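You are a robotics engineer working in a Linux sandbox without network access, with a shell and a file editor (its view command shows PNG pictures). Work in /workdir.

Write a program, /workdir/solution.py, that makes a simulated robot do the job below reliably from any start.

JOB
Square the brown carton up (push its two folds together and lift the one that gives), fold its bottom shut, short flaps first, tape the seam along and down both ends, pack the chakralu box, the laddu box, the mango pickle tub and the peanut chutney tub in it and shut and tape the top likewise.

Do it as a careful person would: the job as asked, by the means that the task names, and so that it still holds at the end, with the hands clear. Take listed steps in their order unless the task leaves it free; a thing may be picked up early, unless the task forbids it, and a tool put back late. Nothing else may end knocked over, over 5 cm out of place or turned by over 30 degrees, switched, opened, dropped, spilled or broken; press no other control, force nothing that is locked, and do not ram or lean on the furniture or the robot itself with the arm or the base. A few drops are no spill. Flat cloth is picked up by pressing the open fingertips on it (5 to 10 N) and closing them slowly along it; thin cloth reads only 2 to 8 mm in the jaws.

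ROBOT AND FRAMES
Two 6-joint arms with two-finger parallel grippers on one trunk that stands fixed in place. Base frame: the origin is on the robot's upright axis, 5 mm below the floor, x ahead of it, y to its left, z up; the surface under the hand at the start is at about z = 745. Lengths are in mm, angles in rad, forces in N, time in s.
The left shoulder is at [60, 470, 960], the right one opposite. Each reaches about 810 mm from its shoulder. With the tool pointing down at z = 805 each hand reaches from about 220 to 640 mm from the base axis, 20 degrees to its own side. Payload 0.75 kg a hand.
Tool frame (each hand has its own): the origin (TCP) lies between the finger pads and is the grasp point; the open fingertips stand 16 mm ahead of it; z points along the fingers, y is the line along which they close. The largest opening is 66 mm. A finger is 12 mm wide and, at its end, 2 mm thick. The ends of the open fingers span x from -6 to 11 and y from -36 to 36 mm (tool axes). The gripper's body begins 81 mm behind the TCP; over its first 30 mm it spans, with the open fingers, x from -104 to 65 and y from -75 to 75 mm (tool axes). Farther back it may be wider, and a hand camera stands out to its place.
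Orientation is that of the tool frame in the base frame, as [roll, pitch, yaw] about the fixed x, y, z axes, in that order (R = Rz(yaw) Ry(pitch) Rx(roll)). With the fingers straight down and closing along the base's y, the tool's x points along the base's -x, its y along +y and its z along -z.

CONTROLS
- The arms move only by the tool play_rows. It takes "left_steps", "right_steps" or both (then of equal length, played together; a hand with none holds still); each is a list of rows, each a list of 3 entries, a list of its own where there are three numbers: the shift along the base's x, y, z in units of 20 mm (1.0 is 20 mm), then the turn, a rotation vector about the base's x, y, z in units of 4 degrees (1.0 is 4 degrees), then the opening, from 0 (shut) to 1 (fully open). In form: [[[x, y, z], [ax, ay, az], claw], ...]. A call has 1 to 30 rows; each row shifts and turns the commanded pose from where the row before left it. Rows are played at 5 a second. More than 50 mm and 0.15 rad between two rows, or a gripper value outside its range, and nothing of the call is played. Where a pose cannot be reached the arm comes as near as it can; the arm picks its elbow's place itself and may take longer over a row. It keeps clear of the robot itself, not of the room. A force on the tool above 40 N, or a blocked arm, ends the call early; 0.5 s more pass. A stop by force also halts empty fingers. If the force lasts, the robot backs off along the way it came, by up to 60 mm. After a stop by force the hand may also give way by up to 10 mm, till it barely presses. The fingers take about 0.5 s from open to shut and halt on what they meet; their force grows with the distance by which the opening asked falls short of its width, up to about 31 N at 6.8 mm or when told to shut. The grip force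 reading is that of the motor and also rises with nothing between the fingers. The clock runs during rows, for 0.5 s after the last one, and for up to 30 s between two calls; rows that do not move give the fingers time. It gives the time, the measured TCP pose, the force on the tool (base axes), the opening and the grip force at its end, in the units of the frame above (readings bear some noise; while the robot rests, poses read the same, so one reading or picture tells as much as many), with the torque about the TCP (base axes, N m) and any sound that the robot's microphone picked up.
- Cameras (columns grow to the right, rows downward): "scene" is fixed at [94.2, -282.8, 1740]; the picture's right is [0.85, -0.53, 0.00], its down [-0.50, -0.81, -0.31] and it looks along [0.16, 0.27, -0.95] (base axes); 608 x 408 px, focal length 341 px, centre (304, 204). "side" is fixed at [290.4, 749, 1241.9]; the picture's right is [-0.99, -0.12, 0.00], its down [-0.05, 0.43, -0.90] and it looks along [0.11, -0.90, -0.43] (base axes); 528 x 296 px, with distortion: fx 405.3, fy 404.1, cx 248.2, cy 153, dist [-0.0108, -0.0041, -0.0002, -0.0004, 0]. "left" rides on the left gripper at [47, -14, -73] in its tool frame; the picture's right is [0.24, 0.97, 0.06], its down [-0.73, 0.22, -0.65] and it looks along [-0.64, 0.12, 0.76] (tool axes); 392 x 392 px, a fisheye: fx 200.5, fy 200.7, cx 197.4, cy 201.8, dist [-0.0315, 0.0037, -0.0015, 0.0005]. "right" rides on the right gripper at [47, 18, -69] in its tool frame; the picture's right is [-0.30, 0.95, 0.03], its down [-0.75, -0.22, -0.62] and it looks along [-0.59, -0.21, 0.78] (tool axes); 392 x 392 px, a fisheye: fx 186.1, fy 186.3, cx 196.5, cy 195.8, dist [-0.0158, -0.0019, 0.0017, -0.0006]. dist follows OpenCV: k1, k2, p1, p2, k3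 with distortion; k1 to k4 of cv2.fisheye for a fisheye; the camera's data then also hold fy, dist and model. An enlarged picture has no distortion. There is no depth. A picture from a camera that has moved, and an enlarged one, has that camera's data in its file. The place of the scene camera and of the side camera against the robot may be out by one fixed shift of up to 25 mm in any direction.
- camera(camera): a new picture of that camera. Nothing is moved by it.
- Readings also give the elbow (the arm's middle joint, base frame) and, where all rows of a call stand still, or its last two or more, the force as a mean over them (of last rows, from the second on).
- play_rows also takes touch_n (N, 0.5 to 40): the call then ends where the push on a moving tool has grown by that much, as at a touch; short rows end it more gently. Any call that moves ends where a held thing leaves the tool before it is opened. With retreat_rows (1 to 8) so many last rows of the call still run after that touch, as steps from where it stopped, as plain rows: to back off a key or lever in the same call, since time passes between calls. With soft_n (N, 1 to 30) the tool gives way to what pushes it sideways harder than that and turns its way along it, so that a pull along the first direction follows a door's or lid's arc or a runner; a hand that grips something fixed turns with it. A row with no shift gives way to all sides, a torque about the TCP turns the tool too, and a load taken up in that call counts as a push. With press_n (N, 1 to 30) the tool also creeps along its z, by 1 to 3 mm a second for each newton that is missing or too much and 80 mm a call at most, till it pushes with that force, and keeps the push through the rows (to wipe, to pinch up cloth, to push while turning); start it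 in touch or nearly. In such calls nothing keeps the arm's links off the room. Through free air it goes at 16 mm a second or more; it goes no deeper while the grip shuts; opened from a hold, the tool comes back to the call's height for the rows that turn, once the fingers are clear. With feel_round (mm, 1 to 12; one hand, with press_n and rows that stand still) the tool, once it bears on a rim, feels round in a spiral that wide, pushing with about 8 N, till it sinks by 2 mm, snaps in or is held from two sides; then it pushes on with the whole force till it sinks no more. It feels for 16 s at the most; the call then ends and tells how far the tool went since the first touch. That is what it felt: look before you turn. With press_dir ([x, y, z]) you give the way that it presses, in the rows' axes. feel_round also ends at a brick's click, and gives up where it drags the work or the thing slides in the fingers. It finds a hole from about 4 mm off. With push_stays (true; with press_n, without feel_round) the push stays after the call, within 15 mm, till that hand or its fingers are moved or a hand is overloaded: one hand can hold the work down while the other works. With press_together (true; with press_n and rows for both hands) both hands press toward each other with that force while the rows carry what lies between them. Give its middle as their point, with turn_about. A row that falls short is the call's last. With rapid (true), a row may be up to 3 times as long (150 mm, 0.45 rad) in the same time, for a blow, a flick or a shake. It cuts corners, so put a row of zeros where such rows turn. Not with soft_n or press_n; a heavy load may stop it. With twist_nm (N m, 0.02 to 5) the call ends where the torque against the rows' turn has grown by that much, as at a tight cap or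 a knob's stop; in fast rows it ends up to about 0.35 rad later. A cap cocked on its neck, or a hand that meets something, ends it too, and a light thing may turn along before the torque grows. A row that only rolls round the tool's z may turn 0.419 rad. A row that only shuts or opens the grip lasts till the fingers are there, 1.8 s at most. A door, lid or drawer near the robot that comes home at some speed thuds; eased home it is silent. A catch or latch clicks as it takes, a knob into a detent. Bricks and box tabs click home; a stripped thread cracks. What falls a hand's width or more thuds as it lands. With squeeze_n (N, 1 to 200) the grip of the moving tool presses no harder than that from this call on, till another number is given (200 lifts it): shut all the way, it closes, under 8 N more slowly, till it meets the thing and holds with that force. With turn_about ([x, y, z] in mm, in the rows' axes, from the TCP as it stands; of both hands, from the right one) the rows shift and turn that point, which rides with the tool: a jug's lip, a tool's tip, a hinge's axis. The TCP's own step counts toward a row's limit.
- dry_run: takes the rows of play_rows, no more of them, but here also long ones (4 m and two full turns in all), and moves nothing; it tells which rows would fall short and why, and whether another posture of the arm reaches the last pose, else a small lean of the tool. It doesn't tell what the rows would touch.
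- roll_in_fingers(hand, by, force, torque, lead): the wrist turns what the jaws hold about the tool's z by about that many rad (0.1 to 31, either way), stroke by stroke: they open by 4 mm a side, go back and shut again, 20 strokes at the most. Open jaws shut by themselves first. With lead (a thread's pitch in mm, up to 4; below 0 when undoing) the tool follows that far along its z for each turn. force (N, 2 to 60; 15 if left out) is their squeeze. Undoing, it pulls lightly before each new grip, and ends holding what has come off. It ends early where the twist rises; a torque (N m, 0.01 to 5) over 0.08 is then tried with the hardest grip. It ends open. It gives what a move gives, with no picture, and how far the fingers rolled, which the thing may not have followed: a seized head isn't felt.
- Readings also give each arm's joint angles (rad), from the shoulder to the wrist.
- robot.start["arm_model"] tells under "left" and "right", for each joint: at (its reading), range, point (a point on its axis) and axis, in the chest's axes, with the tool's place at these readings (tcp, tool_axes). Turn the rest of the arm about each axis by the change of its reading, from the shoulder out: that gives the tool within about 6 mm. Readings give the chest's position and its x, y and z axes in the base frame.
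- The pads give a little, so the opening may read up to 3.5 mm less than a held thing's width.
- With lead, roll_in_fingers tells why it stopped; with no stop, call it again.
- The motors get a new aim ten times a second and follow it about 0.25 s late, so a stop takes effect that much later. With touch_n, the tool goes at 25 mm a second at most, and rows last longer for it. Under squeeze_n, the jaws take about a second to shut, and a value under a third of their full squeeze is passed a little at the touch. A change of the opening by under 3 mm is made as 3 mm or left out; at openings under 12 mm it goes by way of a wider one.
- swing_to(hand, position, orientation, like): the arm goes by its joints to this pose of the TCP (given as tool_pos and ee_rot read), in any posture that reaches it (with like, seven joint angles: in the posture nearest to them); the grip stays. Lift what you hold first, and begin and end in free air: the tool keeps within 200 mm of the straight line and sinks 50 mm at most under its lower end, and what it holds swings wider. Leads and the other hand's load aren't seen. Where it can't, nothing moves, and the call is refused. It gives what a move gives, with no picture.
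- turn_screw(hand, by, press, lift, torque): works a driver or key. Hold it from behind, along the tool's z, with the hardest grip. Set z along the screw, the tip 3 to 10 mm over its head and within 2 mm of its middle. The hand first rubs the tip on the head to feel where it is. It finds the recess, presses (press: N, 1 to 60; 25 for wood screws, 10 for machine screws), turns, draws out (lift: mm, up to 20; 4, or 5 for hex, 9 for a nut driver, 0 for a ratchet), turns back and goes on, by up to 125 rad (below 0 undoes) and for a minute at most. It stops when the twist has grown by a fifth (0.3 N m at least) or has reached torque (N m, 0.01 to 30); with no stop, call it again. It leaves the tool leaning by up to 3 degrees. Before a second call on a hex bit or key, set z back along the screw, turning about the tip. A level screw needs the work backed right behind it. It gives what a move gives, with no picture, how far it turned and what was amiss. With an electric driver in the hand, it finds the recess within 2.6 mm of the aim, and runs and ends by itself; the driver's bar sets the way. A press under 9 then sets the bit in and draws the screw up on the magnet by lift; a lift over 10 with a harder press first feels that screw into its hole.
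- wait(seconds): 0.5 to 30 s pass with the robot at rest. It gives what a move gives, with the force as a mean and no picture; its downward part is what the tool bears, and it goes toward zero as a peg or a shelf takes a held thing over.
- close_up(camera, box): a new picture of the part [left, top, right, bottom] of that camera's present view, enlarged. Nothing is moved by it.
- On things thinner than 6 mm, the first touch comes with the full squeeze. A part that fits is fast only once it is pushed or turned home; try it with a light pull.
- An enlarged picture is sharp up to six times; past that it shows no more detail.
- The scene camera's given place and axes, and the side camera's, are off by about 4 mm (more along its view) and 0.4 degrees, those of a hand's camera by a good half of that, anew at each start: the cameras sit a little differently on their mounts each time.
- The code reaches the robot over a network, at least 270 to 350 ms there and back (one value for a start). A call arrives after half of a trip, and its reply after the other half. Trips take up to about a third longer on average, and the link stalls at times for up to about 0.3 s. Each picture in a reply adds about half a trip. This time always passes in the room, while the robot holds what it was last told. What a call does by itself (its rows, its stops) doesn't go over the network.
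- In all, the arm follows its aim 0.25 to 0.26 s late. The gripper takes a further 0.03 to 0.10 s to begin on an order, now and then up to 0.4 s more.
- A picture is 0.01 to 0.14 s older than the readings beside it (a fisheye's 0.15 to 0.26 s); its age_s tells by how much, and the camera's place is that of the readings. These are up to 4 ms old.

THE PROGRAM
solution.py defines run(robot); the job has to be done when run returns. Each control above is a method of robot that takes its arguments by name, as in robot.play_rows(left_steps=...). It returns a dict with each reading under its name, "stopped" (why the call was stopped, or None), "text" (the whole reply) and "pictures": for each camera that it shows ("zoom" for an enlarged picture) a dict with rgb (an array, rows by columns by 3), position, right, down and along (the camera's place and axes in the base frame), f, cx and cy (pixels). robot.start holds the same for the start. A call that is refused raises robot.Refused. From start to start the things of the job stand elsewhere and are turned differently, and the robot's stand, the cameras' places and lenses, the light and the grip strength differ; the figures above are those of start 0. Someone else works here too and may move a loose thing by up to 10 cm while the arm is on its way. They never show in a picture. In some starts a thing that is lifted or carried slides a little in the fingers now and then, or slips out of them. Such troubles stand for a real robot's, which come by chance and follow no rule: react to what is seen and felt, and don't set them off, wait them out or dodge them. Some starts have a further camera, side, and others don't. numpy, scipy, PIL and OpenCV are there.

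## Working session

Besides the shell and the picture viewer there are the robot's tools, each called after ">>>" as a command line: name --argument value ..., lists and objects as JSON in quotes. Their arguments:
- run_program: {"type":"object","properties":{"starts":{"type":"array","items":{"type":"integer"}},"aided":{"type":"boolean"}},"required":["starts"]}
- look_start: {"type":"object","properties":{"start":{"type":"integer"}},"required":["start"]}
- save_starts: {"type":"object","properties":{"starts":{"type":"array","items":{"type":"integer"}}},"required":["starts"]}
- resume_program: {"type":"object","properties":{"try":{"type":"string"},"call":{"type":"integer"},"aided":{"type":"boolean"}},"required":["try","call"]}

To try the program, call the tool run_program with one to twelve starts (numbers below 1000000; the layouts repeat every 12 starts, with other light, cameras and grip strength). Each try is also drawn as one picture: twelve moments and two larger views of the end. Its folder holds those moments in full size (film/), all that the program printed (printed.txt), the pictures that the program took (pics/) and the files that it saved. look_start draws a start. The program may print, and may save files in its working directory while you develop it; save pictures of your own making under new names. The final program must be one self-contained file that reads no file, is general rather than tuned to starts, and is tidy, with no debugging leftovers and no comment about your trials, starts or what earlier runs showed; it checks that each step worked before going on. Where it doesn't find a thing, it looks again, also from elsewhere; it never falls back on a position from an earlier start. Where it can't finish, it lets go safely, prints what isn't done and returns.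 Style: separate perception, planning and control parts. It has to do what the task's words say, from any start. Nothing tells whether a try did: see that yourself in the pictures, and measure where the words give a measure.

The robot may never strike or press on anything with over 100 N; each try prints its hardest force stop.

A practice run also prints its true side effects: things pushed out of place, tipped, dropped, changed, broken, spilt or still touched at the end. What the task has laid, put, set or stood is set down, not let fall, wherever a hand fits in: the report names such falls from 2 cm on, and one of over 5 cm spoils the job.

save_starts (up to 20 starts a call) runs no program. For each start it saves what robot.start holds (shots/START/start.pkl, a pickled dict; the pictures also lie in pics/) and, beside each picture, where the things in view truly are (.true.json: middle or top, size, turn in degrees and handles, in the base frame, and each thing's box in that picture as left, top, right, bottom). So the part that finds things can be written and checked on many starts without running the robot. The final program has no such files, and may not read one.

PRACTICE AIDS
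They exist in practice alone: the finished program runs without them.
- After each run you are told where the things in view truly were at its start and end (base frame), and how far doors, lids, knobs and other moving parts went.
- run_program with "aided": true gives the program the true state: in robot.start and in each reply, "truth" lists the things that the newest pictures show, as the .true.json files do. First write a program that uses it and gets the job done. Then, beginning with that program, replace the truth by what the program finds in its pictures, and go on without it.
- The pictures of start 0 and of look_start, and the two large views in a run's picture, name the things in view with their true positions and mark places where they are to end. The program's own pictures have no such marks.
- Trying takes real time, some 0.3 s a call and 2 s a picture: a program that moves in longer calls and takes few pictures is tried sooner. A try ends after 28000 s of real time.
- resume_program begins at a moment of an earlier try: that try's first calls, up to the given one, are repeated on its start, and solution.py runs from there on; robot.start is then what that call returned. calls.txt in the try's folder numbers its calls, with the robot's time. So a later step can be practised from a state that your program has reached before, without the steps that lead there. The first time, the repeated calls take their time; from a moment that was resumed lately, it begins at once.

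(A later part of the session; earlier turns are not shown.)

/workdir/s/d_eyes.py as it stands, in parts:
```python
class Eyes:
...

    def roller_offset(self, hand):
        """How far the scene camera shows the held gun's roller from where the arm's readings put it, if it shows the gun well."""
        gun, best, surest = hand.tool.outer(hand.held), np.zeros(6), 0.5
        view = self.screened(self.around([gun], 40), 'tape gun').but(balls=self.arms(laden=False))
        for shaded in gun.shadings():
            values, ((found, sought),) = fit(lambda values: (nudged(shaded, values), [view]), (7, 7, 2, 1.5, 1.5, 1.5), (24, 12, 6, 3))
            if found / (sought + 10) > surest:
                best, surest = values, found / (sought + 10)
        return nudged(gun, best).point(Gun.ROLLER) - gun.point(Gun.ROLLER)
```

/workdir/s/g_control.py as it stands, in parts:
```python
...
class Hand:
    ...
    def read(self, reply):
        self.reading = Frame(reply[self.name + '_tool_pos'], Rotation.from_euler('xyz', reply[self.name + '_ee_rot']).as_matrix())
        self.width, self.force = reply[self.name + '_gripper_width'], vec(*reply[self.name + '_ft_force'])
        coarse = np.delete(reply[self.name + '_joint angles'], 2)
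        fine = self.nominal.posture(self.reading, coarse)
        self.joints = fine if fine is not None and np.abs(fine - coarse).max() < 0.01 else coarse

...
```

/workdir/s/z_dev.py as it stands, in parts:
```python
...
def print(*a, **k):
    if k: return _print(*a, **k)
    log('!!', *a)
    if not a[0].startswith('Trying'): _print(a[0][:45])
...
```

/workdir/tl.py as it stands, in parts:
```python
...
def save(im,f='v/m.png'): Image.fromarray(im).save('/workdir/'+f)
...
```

View /workdir/runs/106_start107/film.png

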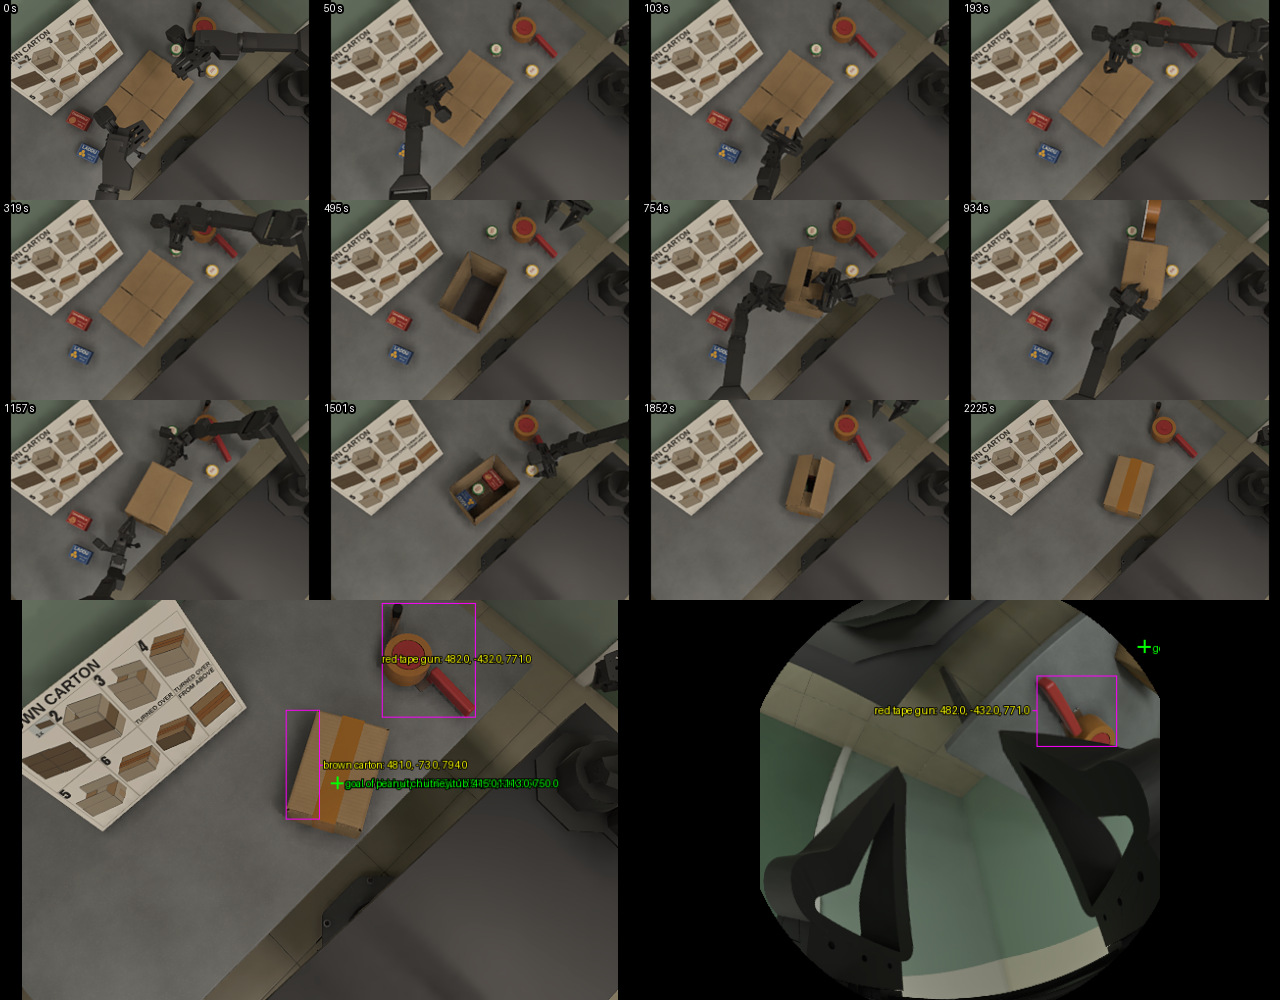

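```bash
cd /workdir && cat mont.py pl.py; cat s/e_room.py | sed -n 1,240p
```

```text
# mont.py RUN cols name...: montage of the program's pictures -> /tmp/a.png
import sys
from PIL import Image, ImageDraw
run,cols,*names=sys.argv[1:]; cols=int(cols); w=1500//cols; h=w*408//608
W=Image.new('RGB',(w*cols,h*-(-len(names)//cols)))
for k,n in enumerate(names):
    i=Image.open(f'/workdir/runs/{run}/pics/{n}.png').convert('RGB'); s=min(w/i.width,h/i.height); i=i.resize((int(i.width*s),int(i.height*s))); ImageDraw.Draw(i).text((3,3),n,fill=(255,255,0)); W.paste(i,(w*(k%cols),h*(k//cols)))
W.save('/tmp/a.png')
# pl.py RUN t0 t1: the pictures of a try with call number and time
import glob,os,sys
run='/workdir/runs/'+sys.argv[1]
L=[l.split() for l in open(run+'/calls.txt') if l[0].isdigit()]
P=[l for l in L if l[3] in('camera','close_up')]
fs=[f for f in sorted(glob.glob(run+'/pics/*.png'),key=lambda f:int(os.path.basename(f).split('_')[0])) if '/000_' not in f]
print(' '.join('%s:%.0f:%s'%(p[0],float(p[1]),os.path.basename(f)[:-4]) for p,f in zip(P,fs) if float(sys.argv[2])<float(p[1])<float(sys.argv[3])))
# ====================================================================== planning

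class Way:
    """A stroke as one hand is to make it: named phases of poses that are told in a frame, and the joints' path through them."""

    def __init__(self, hand, frame, phases, loose=()):
        self.hand, self.frame, self.phases, self.loose = hand, frame, phases, loose
        self.path, self.swept, self.gap, self.ease, self.blockers = None, None, 12.0, 0.0, set()

    def poses(self, *phases):
        return [self.frame.outer(pose) for phase in phases or self.phases for pose in self.phases.get(phase, ())]

    def hemmed(self, gaps):
        """Takes note of the least gap to each thing. A loose thing that is in the way can be set aside."""
        self.blockers |= {name for name in self.loose if gaps.get(name, 99) < 3}
        self.gap = min([self.gap] + [gap for name, gap in gaps.items() if name not in self.blockers])

    @property
    def lifts(self):
        return self.poses('lift')[-1].origin[2] > self.poses('reach')[0].origin[2] + 10

    @property
    def possible(self):
        return self.gap > 0 and self.ease > 0

    @property
    def merit(self):
        return min(self.gap, 60 * self.ease) + 0.3 * (self.gap + 30 * self.ease) - 7 * len(self.blockers) - 50 * (not self.possible)


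class Room:
    """What the arms have to keep clear of, and ways round it."""
    MARGIN = 14.0
    SAFE_FRONT, SAFE_SPAN = 430.0, 440.0  # from so far ahead, and up to so far aside, what slips from the fingers stays on the table
    STAND = Boxes(block((0, 0, 740), (188, 700, 95)) + block((60, 470, 900), (60, 60, 100)) + block((60, -470, 900), (60, 60, 100)))
    SWEEP = vec(600, 600, 450, 200, 220, 120)

    def __init__(self, hands):
        self.hands, self.things, self.loose = hands, {}, {'tape gun', *GOODS}
        self.table = TABLE + 65  # keeps the arms above the things till these and the table have been found
        self.random = np.random.default_rng(0)

    def solids(self, *without):
        solids = {'stand': self.STAND, 'table': Boxes(block((500, 0, self.table - 300), (900, 1400, 300)))}
        solids.update((name, thing.solid()) for name, thing in self.things.items())
        return {name: solid for name, solid in solids.items() if name not in without}

    @contextlib.contextmanager
    def meanwhile(self, name, value):
        before = getattr(self, name)
        setattr(self, name, value)
        try:
            yield
        finally:
            setattr(self, name, before)

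    def leaving(self, *names):
        """Meanwhile, ways are planned round these things instead of through their places."""
        return self.meanwhile('loose', self.loose - set(names))

    def wary(self):
        """Meanwhile, the arms keep above whatever may lie unseen on the table."""
        return self.meanwhile('table', TABLE + 100)

    @staticmethod
    def gaps(balls, solids):
        """Each solid's distance from a set of balls, or from each of many sets."""
        return {name: (solid.distance(balls[..., :3]) - balls[..., 3]).min(-1) for name, solid in solids.items()}

    def gauge(self, hand):
        """A function that tells for postures of the arm how far it is from the other arm, from each thing and from its own axis."""
        solids, other = self.solids(), self.hands[hand is self.hands[0]].balls()[0]

        def gaps(postures):
            balls = hand.balls(postures)
            squares = (balls[..., :3] ** 2).sum(-1, keepdims=True) + (other[:, :3] ** 2).sum(-1) - 2 * balls[..., :3] @ other[:, :3].T
            _, wrist, _, waist, _, tool = hand.arm.links(postures)
            columns = [(np.sqrt(np.abs(squares)) - other[:, 3] - balls[..., 3:]).min((1, 2)) - 8, *self.gaps(balls, solids).values(),
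                       ((wrist - hand.arm.shoulder) * waist[..., 0]).sum(1) - 60]
            if hand.held:
                columns.append(self.MARGIN + 40 * hand.arm.reserve(postures, hand.held))
            if isinstance(hand.held, Gun):  # it would pivot in the fingers if its axle did not stay level
                columns.append(self.MARGIN + 11 - 100 * np.abs(tool[:, 2] @ hand.held.axes[:, 2]))
            return np.column_stack(columns)

        return gaps

    @staticmethod
    def paths(hand, poses):
        """Each run of the joints that takes the tool straight from pose to pose, with the jaws' openings along it."""
        stops = poses[:1] + [stop for a, b in zip(poses, poses[1:]) for stop in a.towards(b, a.strides(b, 20, 6))]
        for first in hand.arm.postures(stops[0]):
            path = [first]
            for stop in stops:
                q = hand.solve(stop, path[-1])
                if q is None or np.abs(q - path[-1]).max() > 0.45 or abs(q[4]) < 0.12:
                    break
                path.append(q)
            else:
                yield np.array(path[1:]), np.array([stop.grip for stop in stops])

    def choose(self, hand, frame, stroke, *choices, touching=('carton',), takes=None, sweeps=np.zeros((0, 4))):
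        """The best way to make a stroke. Each of the choices lists values for one of its arguments, the preferred ones first.
        The stroke may touch some things, take one of them along, or move one through the balls that it sweeps."""
        best, best_score = None, -np.inf
        solids, others = self.solids(), self.solids('table', *touching)
        for picks in sorted(itertools.product(*map(enumerate, choices)), key=lambda picks: sum(k for k, _ in picks)):
            cost = 0.4 * sum(k for k, _ in picks)
            if best_score > 15 - cost:
                break
            phases = stroke(*(value for _, value in picks))
            for path, grips in self.paths(hand, Way(hand, frame, phases).poses()):
                way, balls = Way(hand, frame, phases, self.loose), hand.arm.balls(path, hand.width if hand.held else grips[0] * OPENING)
                held = way.poses('reach')[0].inner(takes) if takes else hand.held
                cargo = hand.arm.carried(path[grips == 0], held.balls()) if held else [sweeps]
                way.path, way.swept = path, np.vstack([*balls, *cargo])
                reserve = hand.arm.reserve(path[grips == 0], held) if takes and way.lifts else hand.arm.reserve(path, hand.held)
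                way.ease = min(0.35, hand.arm.margin(path), np.abs(path[:, 4]).min(), path[:, 2].min() - 0.6, 0.1 + reserve.min() / 3)
                if isinstance(takes, Gun) and way.lifts:  # a wound-up wrist could only be unwound by a somersault of the gun
                    way.ease = min(way.ease, 2.9 - abs(path[-1, 3] + path[-1, 5]))
                way.hemmed(self.gaps(way.swept, others))
                way.hemmed(self.gaps(balls[0], solids))
                way.hemmed({} if 'table' in touching else self.gaps(np.vstack(balls), {'table': solids['table']}))
                score = way.merit - cost - 0.3 * np.abs(path[0] - hand.aim).sum()
                if score > best_score:
                    best, best_score = way, score
        if best is None or not best.possible:
            raise NoRoom(f'the {hand.name} hand has no room or reach for {stroke.__name__.replace("_", " ")}')
        return best

    @staticmethod
    def arch(hand, start, goal, rise):
        """The joints' run that takes the tool up, over and down from one posture to the other, and tilts a load no more than need be.
        Where the wrist is straight at the goal, the run ends just short of it."""
        a, b = hand.arm.tool(start), hand.arm.tool(goal)
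        twist = wrap(2 * math.degrees(math.atan2(*Rotation.from_matrix(b.axes @ a.axes.T).as_quat()[2:])))
        tilt, (low, high) = rotvec(rot(UP, -twist) @ b.axes @ a.axes.T), sorted([a.origin[2], b.origin[2]])
        for turn in (twist, twist - math.copysign(360, twist)):
            poses = [a] + [Frame(np.minimum(a.origin + (b.origin - a.origin) * t + UP * rise, (np.inf, np.inf, max(high, low + rise))),
                                 rot(UP, turn * t) @ from_rotvec(tilt * t) @ a.axes) for t in np.linspace(0, 1, 13)] + [b]
            run = [start]
            for stop in (stop for near, far in zip(poses, poses[1:]) for stop in near.towards(far, near.strides(far, 15, 3))):
                q = hand.solve(stop, run[-1])
                if q is None or abs(q[4]) < 0.04 or np.abs(q - run[-1]).max() > 0.6:
                    break
                run.append(q)
            miss = run[-1] - goal
            if np.abs(miss if goal[4] else [*miss[:3], miss[4], miss[3] + miss[5]]).max() < 0.12:
                return run
        return []

    def ferries(self, hand, goal):
        """Runs of the joints that take a load to the goal, first those that keep it low and well over the table.
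        The gun may go by a posture that has its axle level and the wrist straight, which can swing over there."""
        def risk(run):
            _, _, place, _, _, tool = hand.arm.links(np.array(run))
            x, y, z = (place + tool @ hand.held.point(hand.held.MASS)).T
            return (z - self.table + 5 * np.maximum(np.abs(y) - self.SAFE_SPAN, 0) + 3 * np.maximum(self.SAFE_FRONT - x, 0)).sum()

        hubs, runs = [], []
        if isinstance(hand.held, Gun):
            x, _, z = hand.held.axes[:, 2]
            hubs = [np.r_[np.radians([waist, lean, 90 + slope - lean, 0, 0]), sign * math.acos(min(1.0, abs(z * sin(slope) / (x * cos(slope)))))]
                    for slope, lean in ((33, 3), (30, 8), (24, 8)) for waist in (0, 10, 20, -14) for sign in (1, -1)]
        for rise in range(0, 300, 25):
            halves = [(self.arch(hand, hand.aim, hub, rise), self.arch(hand, goal, hub, rise % 75)) for hub in hubs]
            runs += [self.arch(hand, hand.aim, goal, rise)] + [there + back[::-1] for there, back in halves if there and back]
        return sorted(filter(None, runs), key=risk)

    def route(self, hand, goal):
        """The corners of a free way through the joints' space, from the present aim to the goal."""
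        gaps, ends = self.gauge(hand), np.array([hand.aim, goal])
        tight = gaps(ends)[:, None] - 1.0

        def free(*corners):
            postures = np.vstack([np.linspace(a, b, 2 + int(np.linalg.norm((b - a) * self.SWEEP) / 15))[1:] for a, b in zip(corners, corners[1:])])
            away = np.linalg.norm((postures - ends[:, None]) * self.SWEEP, axis=2, keepdims=True)
            needed = np.minimum((tight + 0.1 * away).min(0), self.MARGIN)
            return all((gaps(postures[k::4]) >= needed[k::4]).all() for k in range(min(4, len(postures))))

        def grow(tree, target):
            branch = min(tree, key=lambda branch: np.linalg.norm((branch[-1] - target) * self.SWEEP))
            share = next((share for share in (1.0, 0.4, 0.15) if free(branch[-1], branch[-1] + (target - branch[-1]) * share)), 0)
            if share:
                tree.append(branch + [branch[-1] + (target - branch[-1]) * share])
            return share == 1.0

        def shortened(path):
            corners = path[:1]
            while len(path) > 1:
                path = path[next((k for k in range(len(path) - 1, 1, -1) if free(path[0], path[k])), 1):]
                corners.append(path[0])
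            return corners

        for run in itertools.chain(self.ferries(hand, goal) if hand.held else (), [[hand.aim]]):
            if run and free(*run, goal):
                return run[1:] + [goal]
        widening = np.minimum(1 + np.arange(150) / 25, 2.5)[:, None, None]
        low = np.maximum(ends.min(0) - widening * vec(0.5, 0.8, 0.6, 0.5, 0.6, 0.4), np.r_[-2.0, -0.9, 0.5, Arm.LOW[3:] + 0.12])
        high = np.minimum(ends.max(0) + widening * vec(0.3, 0.1, 0.6, 0.5, 0.6, 0.4), np.r_[2.0, 1.1, 2.6, Arm.HIGH[3:] - 0.12])
        trees, batches = [[[end]] for end in ends], self.random.uniform(low, high, (150, 40, 6))
        for target in (posture for batch in batches for posture in batch[gaps(batch).min(1) > self.MARGIN]):
            if all([grow(tree, target) for tree in trees]):
                path = shortened(trees[0][-1] + trees[1][-1][-2::-1])
                for _ in range(2):
                    path = shortened([a + (b - a) * k / 4 for a, b in zip(path, path[1:]) for k in range(4)] + path[-1:])[::-1]
                return path[1:]
        raise Failed(f'there is no free way for the {hand.name} arm')

    def escape(self, hand):
        """Postures along the best straight way out, for a hand that has stopped near or on something."""
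        gaps, tool, ways = self.gauge(hand), hand.goal, []
        for direction in (-tool.axes[:, 2], UP, UP - tool.axes[:, 2], X, -X, Y, -Y):
            stops = (hand.solve(tool.moved(unit(direction) * distance), hand.aim) for distance in range(10, 200, 10))
            path = [hand.aim, *itertools.takewhile(lambda q: q is not None, stops)]
            short = np.maximum(self.MARGIN - gaps(np.array(path)).min(1), 0)
            ways.append((short[:short.argmin()].sum() + 20 * short.min(), path[:short.argmin() + 1]))
        return min(ways, key=lambda way: way[0])[1]

    def viewpoints(self, hand, target, count, azimuths=range(0, 360, 45), slopes=(50, 75), distances=(240, 310)):
        """Postures, as unlike as may be, from which the hand's camera looks at the target."""
        found = []
        for azimuth, slope, distance, roll in itertools.product(azimuths, slopes, distances, range(0, 360, 40)):
            sight = rot(UP, azimuth) @ vec(cos(slope), 0, -sin(slope))
            camera = Frame(target - sight * distance, tool_axes(sight, UP) @ rot(UP, roll))
            found += [q for q in hand.arm.postures(camera.outer(hand.calibration.mount.inner(BASE)))
                      if hand.arm.margin(q) > 0.25 and abs(q[4]) > 0.35 and abs(q[3]) < 1.9 and q[2] > 0.8]
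        found = np.reshape(found, (-1, 6))
        found = found[self.gauge(hand)(found).min(1) > 25]
        picked = sorted(found, key=lambda q: np.abs(q - hand.aim).sum())[:1]
        while 0 < len(picked) < min(count, len(found)):
            picked.append(found[np.linalg.norm((found[:, None] - picked) * vec(2, 2, 2, 1, 1, 0.6), axis=2).min(1).argmax()])
        tour = picked[:1]
        while len(picked) > 1:
            tour.append(picked.pop(1 + np.abs(np.array(picked[1:]) - tour[-1]).sum(1).argmin()))
        return tour
```

```bash
cd /workdir && cat > ver.py <<'P'
# ver.py RUN start...: per try, the seam and both ends after taping the bottom and the top, and the packed carton -> /tmp/a.png
import glob,os,sys
from PIL import Image, ImageDraw
run,*starts=sys.argv[1:]; S=235
W=Image.new('RGB',(S*7,S*len(starts)))
for r,s in enumerate(starts):
    d=f'/workdir/runs/{run}_start{s}'
    fs=[f for f in sorted(glob.glob(d+'/pics/*.png'),key=lambda f:int(os.path.basename(f).split('_')[0])) if '/000_' not in f]
    kind=[os.path.basename(f)[:-4].split('_')[1] for f in fs]
    hits=[k for k in range(40,len(fs)-2) if kind[k:k+3]==['zoom','left','right']]
    if not hits: continue
    # last picture of a hand before the top's taping = last grasp of a good
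    hands=[k for k in range(hits[0]+3,len(fs)) if kind[k]!='zoom']
    gaps=sorted(zip(hands,hands[1:]),key=lambda p:p[0]-p[1])
    packed=gaps[0][0]+3 if gaps else hits[0]
    show=fs[hits[0]:hits[0]+3]+[fs[packed]]+(fs[hits[-1]:hits[-1]+3] if len(hits)>1 else [])
    print(s,len(hits),[os.path.basename(f)[:-4] for f in show])
    for c,f in enumerate(show):
        i=Image.open(f).convert('RGB')
        if 'zoom' not in f: w,h=i.size; i=i.crop((w*0.2,h*0.2,w*0.8,h*0.8))
        k=min(S/i.width,S/i.height); i=i.resize((int(i.width*k),int(i.height*k))); ImageDraw.Draw(i).text((3,3),s+' '+os.path.basename(f)[:-4],fill=(255,255,0)); W.paste(i,(S*c,S*r))
W.save('/tmp/a.png')
P
python3 ver.py 106 97 98 99 112 101 102 | tail
```

```text
97 2 ['508_zoom', '512_left', '517_right', '709_zoom', '911_zoom', '915_left', '920_right']
98 2 ['436_zoom', '440_left', '445_right', '618_zoom', '796_zoom', '800_left', '807_right']
99 2 ['453_zoom', '457_left', '462_right', '700_zoom', '921_zoom', '925_left', '930_right']
112 2 ['462_zoom', '466_left', '472_right', '643_zoom', '852_zoom', '856_left', '863_right']
101 2 ['513_zoom', '517_left', '522_right', '703_zoom', '887_zoom', '891_left', '896_right']
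102 2 ['493_zoom', '497_left', '503_right', '707_zoom', '896_zoom', '900_left', '906_right']
```

View /tmp/a.png

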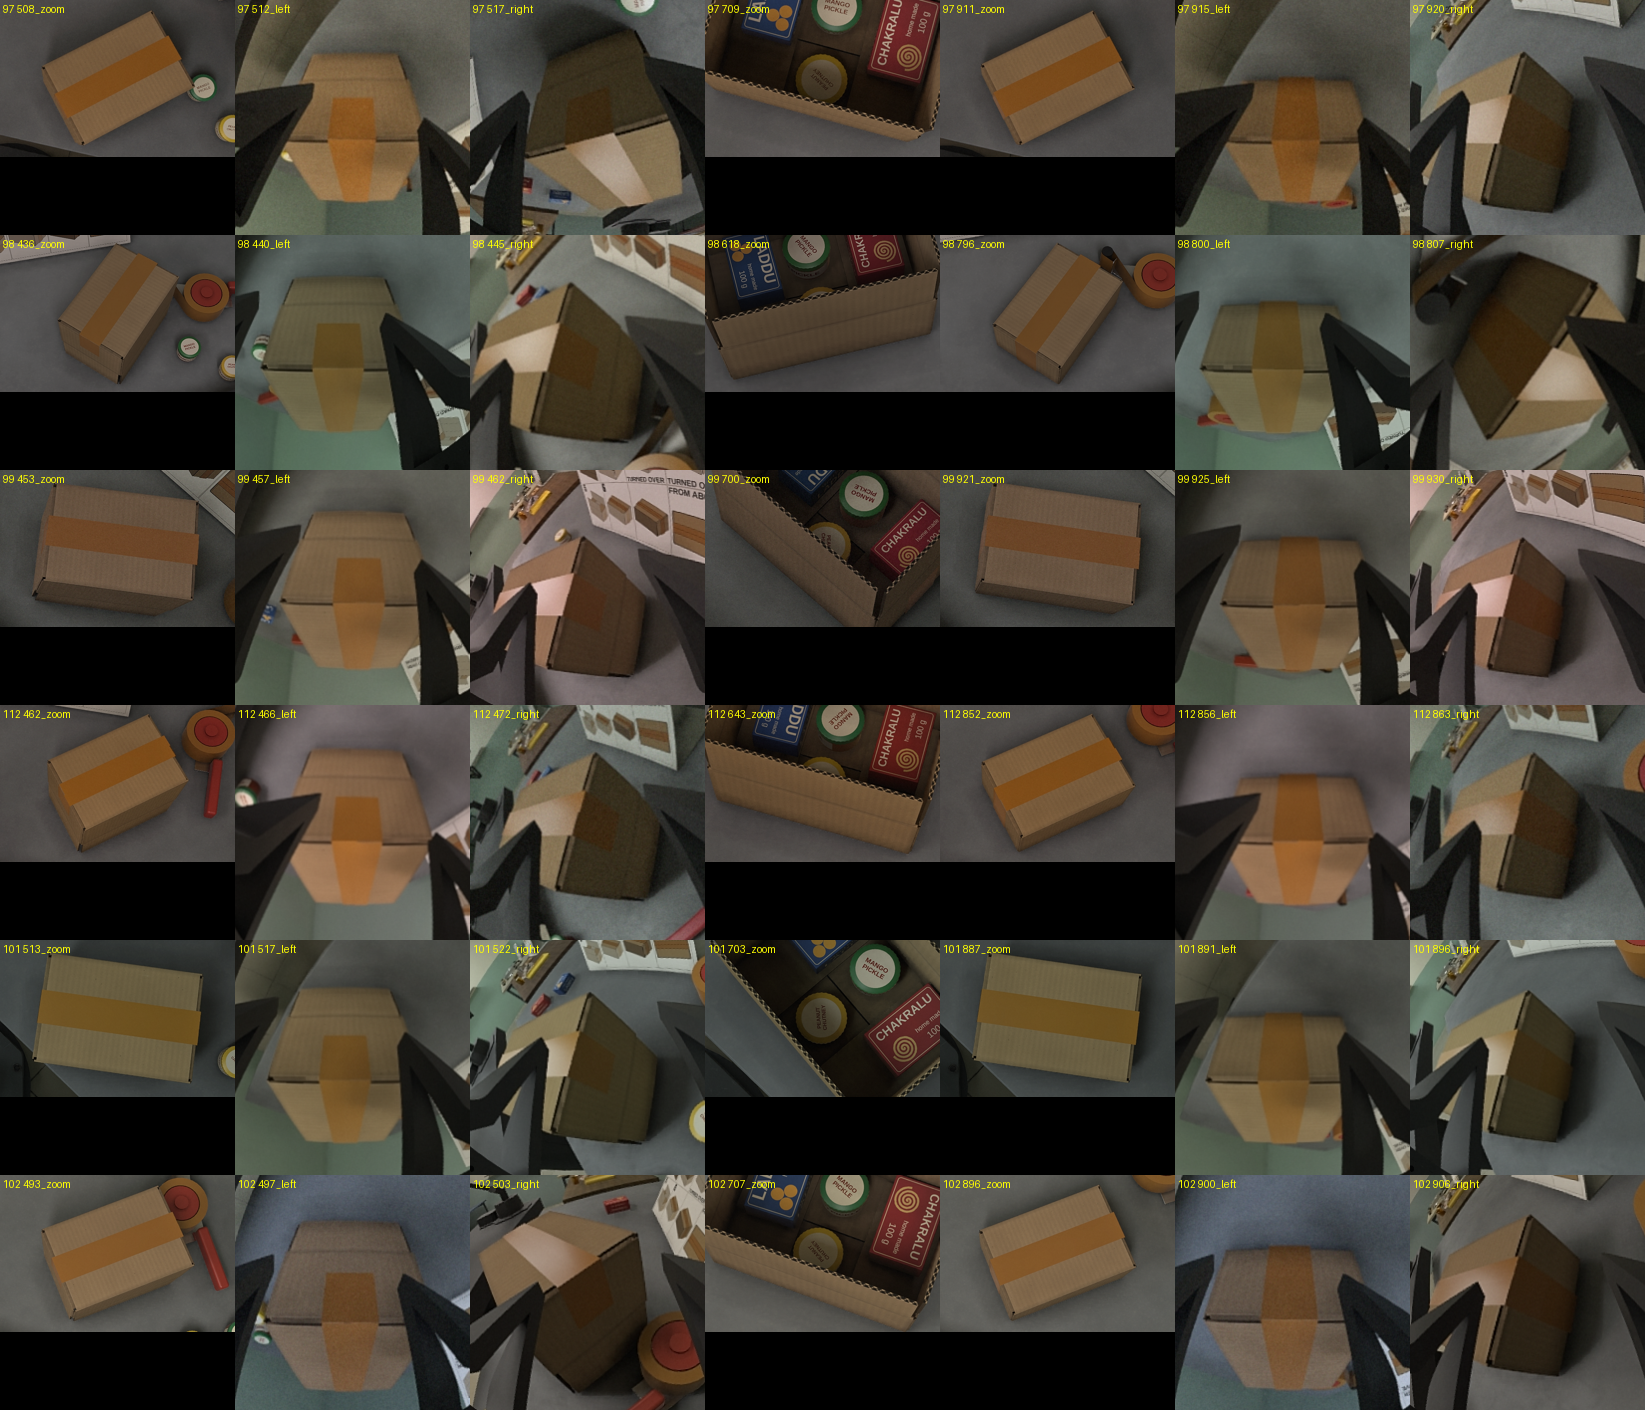

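```bash
cd /workdir && python3 ver.py 106 103 104 105 106 107 | tail; cat t56.py
```

```text
103 2 ['455_zoom', '459_left', '464_right', '683_zoom', '868_zoom', '872_left', '877_right']
104 2 ['534_zoom', '538_left', '543_right', '711_zoom', '1183_zoom', '1187_left', '1194_right']
105 2 ['462_zoom', '466_left', '471_right', '641_zoom', '827_zoom', '831_left', '836_right']
106 2 ['438_zoom', '442_left', '448_right', '616_zoom', '860_zoom', '865_left', '871_right']
107 2 ['471_zoom', '476_left', '481_right', '649_zoom', '838_zoom', '842_left', '848_right']
# feasibility of the top's taping stroke against the carton's place and the gun's pivot
from fk import *
for i in map(int,sys.argv[1:]):
    r,job=setup(i); job.TRIES=1
    while not job.todo[0][0].startswith('tape the top'): assert job.attempt(*job.todo[0]); job.todo.pop(0)
    def hg(h):
        c=job.carton; g=h.held
        def t(dx=0,dy=0,yaw=0,piv=0,tw=0):
            job.things['carton']=c.moved((dx,dy,0),yaw); h.held=nudged(BASE,np.r_[0,0,0,0,piv,tw]).outer(g)
            try: w=job.room.choose(h,job.carton,taping,[h.held],range(12,31,3)); p=w.phases['left end'][0].outer(h.held); s='%s e%.2f p%.0f'%(w.why,w.ease,math.degrees(math.asin(-p.axes[2,0])))
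            except NoRoom as e: s='NO '+str(e)[46:]
            return s
        print('layout',i,'table',job.room.table)
        for k in [{}]+[{n:s*v} for n,v in(('dx',10),('dy',10),('yaw',3),('piv',5),('piv',10),('piv',16)) for s in(1,-1)]: print('  ',k,t(**k))
        raise SystemExit
    job.eyes.held_gun=hg
    try: job.attempt(*job.todo[0])
    except SystemExit: pass
```

View /tmp/a.png

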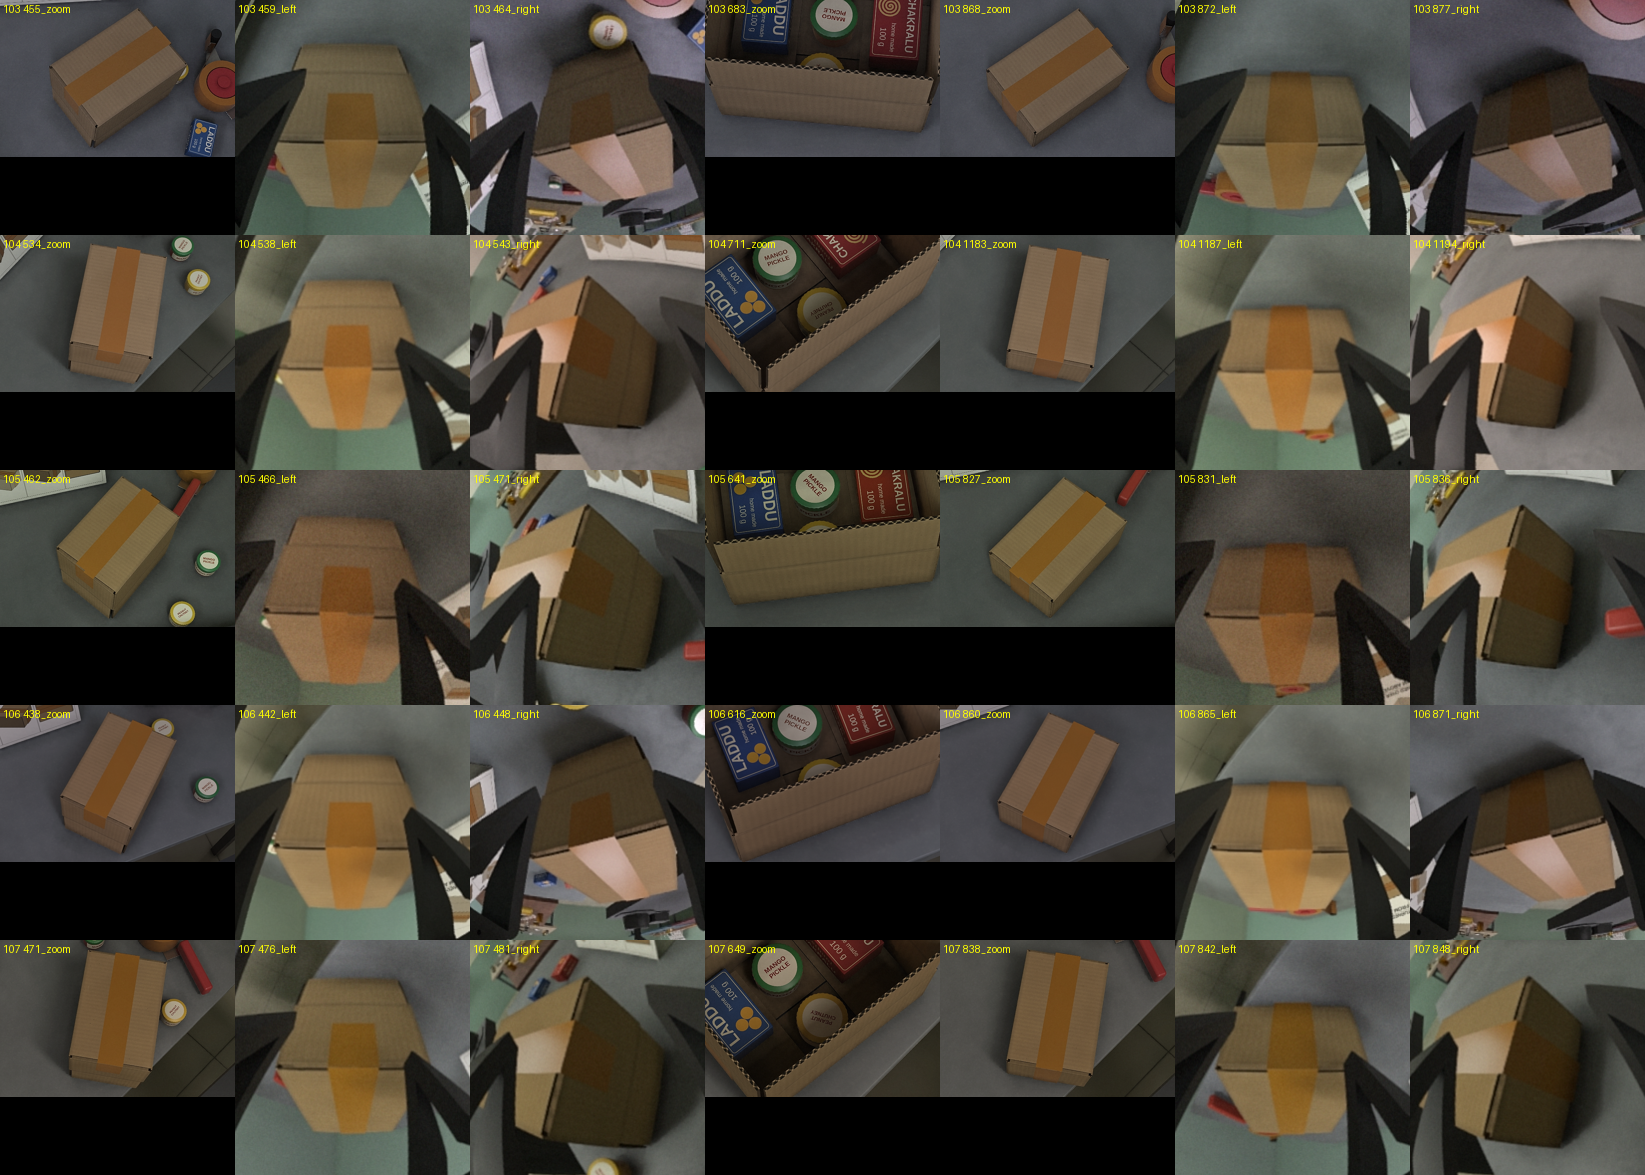

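```bash
cd /workdir && python3 - <<'P'
s=open('s/d_eyes.py').read()
k=s.index('\n    def roller_offset')
open('s/d_eyes.py','w').write(s[:k])
P
tail -4 s/d_eyes.py; cat runs/106_start104/printed.txt runs/106_start106/printed.txt | head -20; cat fk.py | head -120
```

```text
                break
        if best is None:
            raise Failed('the tape gun was not seen in the fingers')
        return best
Trying to tape the top: no tape was heard to come off the roll.
Trying to tape the top: no tape was heard to come off the roll.
Trying to tape the top: no tape was heard to come off the roll.
Trying to tape the top: the right hand has no room or reach for taping.
The carton is packed and taped.
Trying to tape the top: the right hand has no room or reach for taping.
The carton is packed and taped.
# kinematic stand-in for the whole job: python3 fk.py [-v] LAYOUT...
from nl import *
V='-v' in sys.argv
_hem=Way.hemmed; SEEN=[]
def hem(w,g):
    _hem(w,g); w.why=getattr(w,'why',{})|{k.split()[0]:round(float(x)) for k,x in g.items() if x<8}; SEEN.append(w); del SEEN[:-300]
Way.hemmed=hem
_ch=Room.choose
def ch(room,*a,**k):
    SEEN.clear()
    try: return _ch(room,*a,**k)
    except Failed as e: raise NoRoom(str(e)+str([(w.why,round(w.ease,2)) for w in sorted(SEEN,key=lambda w:-w.gap)[:1]]))
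Room.choose=ch
_br=Hand.braced; Hand.braced=lambda h,p,n:_br(h,p,n) if h.held else p
class Fake:
    class Refused(Exception): pass
    def __init__(s,i):
        s.start=pickle.load(open(f'/workdir/shots/{i}/start.pkl','rb')); s.r={k:v for k,v in s.start.items() if k!='pictures'}|dict(stopped=None,text=''); s.n=0; s.t=0
    def bind(s,job): s.job=job; s.h={h.name:h for h in job.rig.hands}; s.told={n:h.told for n,h in s.h.items()}; s.w={}
    def put(s,h,near=None):
        H=s.h[h]; old=np.delete(s.r[h+'_joint angles'],2); q=H.nominal.posture(s.told[h],old if near is None else near)
        if q is None or H.arm.margin(q)<0: print('   OUT OF REACH',h,s.told[h].origin); return
        s.r[h+'_joint angles']=np.insert(q,2,0)
    def done(s,t):
        for h,H in s.h.items():
            if np.abs(np.delete(s.r[h+'_joint angles'],2)-H.aim).max()>0.2: print('   POSTURE',h)
            T=H.nominal.tool(H.aim); s.r.update({h+'_tool_pos':T.origin,h+'_ee_rot':Rotation.from_matrix(T.axes).as_euler('xyz'),h+'_joint angles':np.insert(H.aim,2,0)})
        s.n+=1; s.t+=t+0.35; return dict(s.r,heard='rip '*5)
    def play_rows(s,**kw):
        for h in s.h:
            for d,w,g in kw.get(h+'_steps',[]):
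                n=len(kw[h+'_steps']); assert n<=30 and np.linalg.norm(d)<=2.5 and np.linalg.norm(w)*4<=8.59
                s.told[h]=Frame(s.told[h].origin+np.array(d)*20,from_rotvec(np.radians(w)*4)@s.told[h].axes); s.put(h)
                if g>0: s.w[h]=0
                elif 'squeeze_n' in kw: s.w[h]=21 if kw['squeeze_n']>100 else 53
                s.r[h+'_gripper_width']=max(66*g,s.w.get(h,0))
        return s.done(n/5+0.5)
    def swing_to(s,hand,position,orientation,like):
        s.told[hand]=Frame(position,Rotation.from_euler('xyz',orientation).as_matrix()); s.put(hand,np.delete(like,2)); return s.done(2)
    def wait(s,seconds): return s.done(seconds)
def world(i):
    T=truths(i); c=flat_truth(T); table=c.solid().lowest(); W={'carton':c}
    ex=json.load(open('/workdir/extra.json')).get(str(i),{}); T=ex|T
    for n,g in {'tape gun':Gun(BASE.origin,BASE.axes),**GOODS}.items():
        t=T[n.replace('tape','red tape')]; W[n]=g.moved(t['centre'],t['yaw']).rested(table)
    t=T['carton leaflet']; l=Leaflet(t['centre'],rot(UP,t['yaw'])); W['leaflet']=l.moved(-l.axes[:,1]*81).rested(table)
    return W,table
def setup(i):
    r=Fake(i); job=Job(r); r.bind(job); W,table=world(i); E=job.eyes
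    def find(name,*g):
        if name=='carton' and job.todo[0][0].startswith('find'): g=[W[name]]
        job.things[name]=g[0]; return True
    def locate(name,tries,reach,span,**k): job.things[name]=W[name] if reach>200 else tries[0][1]; return True
    E.find=find; E.locate=locate; E.overhead=E.around=E.from_hand=lambda *a:None; E.moved_things=lambda:[]; E.flap_angles=lambda f,e:[80]*len(f); E.taped=lambda *a:True; E.held_gun=lambda h:h.held
    import nl; nl.calibrate=lambda c,s,shots:((c,np.zeros(6),list(shots)),np.ones((1,2)))
    job.rig.feel=lambda steps:job.rig.trace({h:[h.goal.moved(4.5*s)] for h,s in steps.items()},20)
    pf=job.rig.perform
    def perform(ways,phase,*a):
        pf(ways,phase,*a); h=job.right
        h=job.left
        if phase=='lean on': h.joints=h.reach(h.goal.moved(UP*14),h.aim)
        if phase in('step up','lean on','bend','leave') and 'bend' in ways[0].phases and V: print('    arms',phase,job.room.gauge(h)(h.aim[None])[0,0].round())
    job.rig.perform=perform
    job.TRIES=1
    return r,job
def short(n): return n.split()[0]
if __name__=='__main__':
  for i in [int(a) for a in sys.argv[1:] if a.isdigit()]:
    r,job=setup(i); t0=time.time(); print('== layout',i); ap=job.approach; sa=job.shift; bad=[]
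    def approach(plan):
        t=time.time(); ways=ap(plan); m=min(w.merit for w in ways)
        if V or m<9 or time.time()-t>15: print('  ',job.todo[0][0],list(ways[0].phases)[1:3],*['%s %s ease %.2f'%(w.hand.name[0],w.why or '',w.ease) for w in ways],job.carton.origin[:2].round(),round(job.carton.yaw),job.carton.roll,'%.0fs'%(time.time()-t))
        return ways
    def shift(n,g):
        a=job.things[n]; sa(n,g); print('   shifted',n,a.origin[:2].round(),job.things[n].origin[:2].round(),round(job.things[n].yaw-a.yaw),'for',job.todo[0][0])
    job.approach=approach; job.shift=shift
    while job.todo and job.attempt(*job.todo[0]): job.todo.pop(0)
    print('FAILED' if job.todo else '','   calls',r.n,'robot time %.0f'%r.t,'cpu %.0f'%(time.time()-t0))
```

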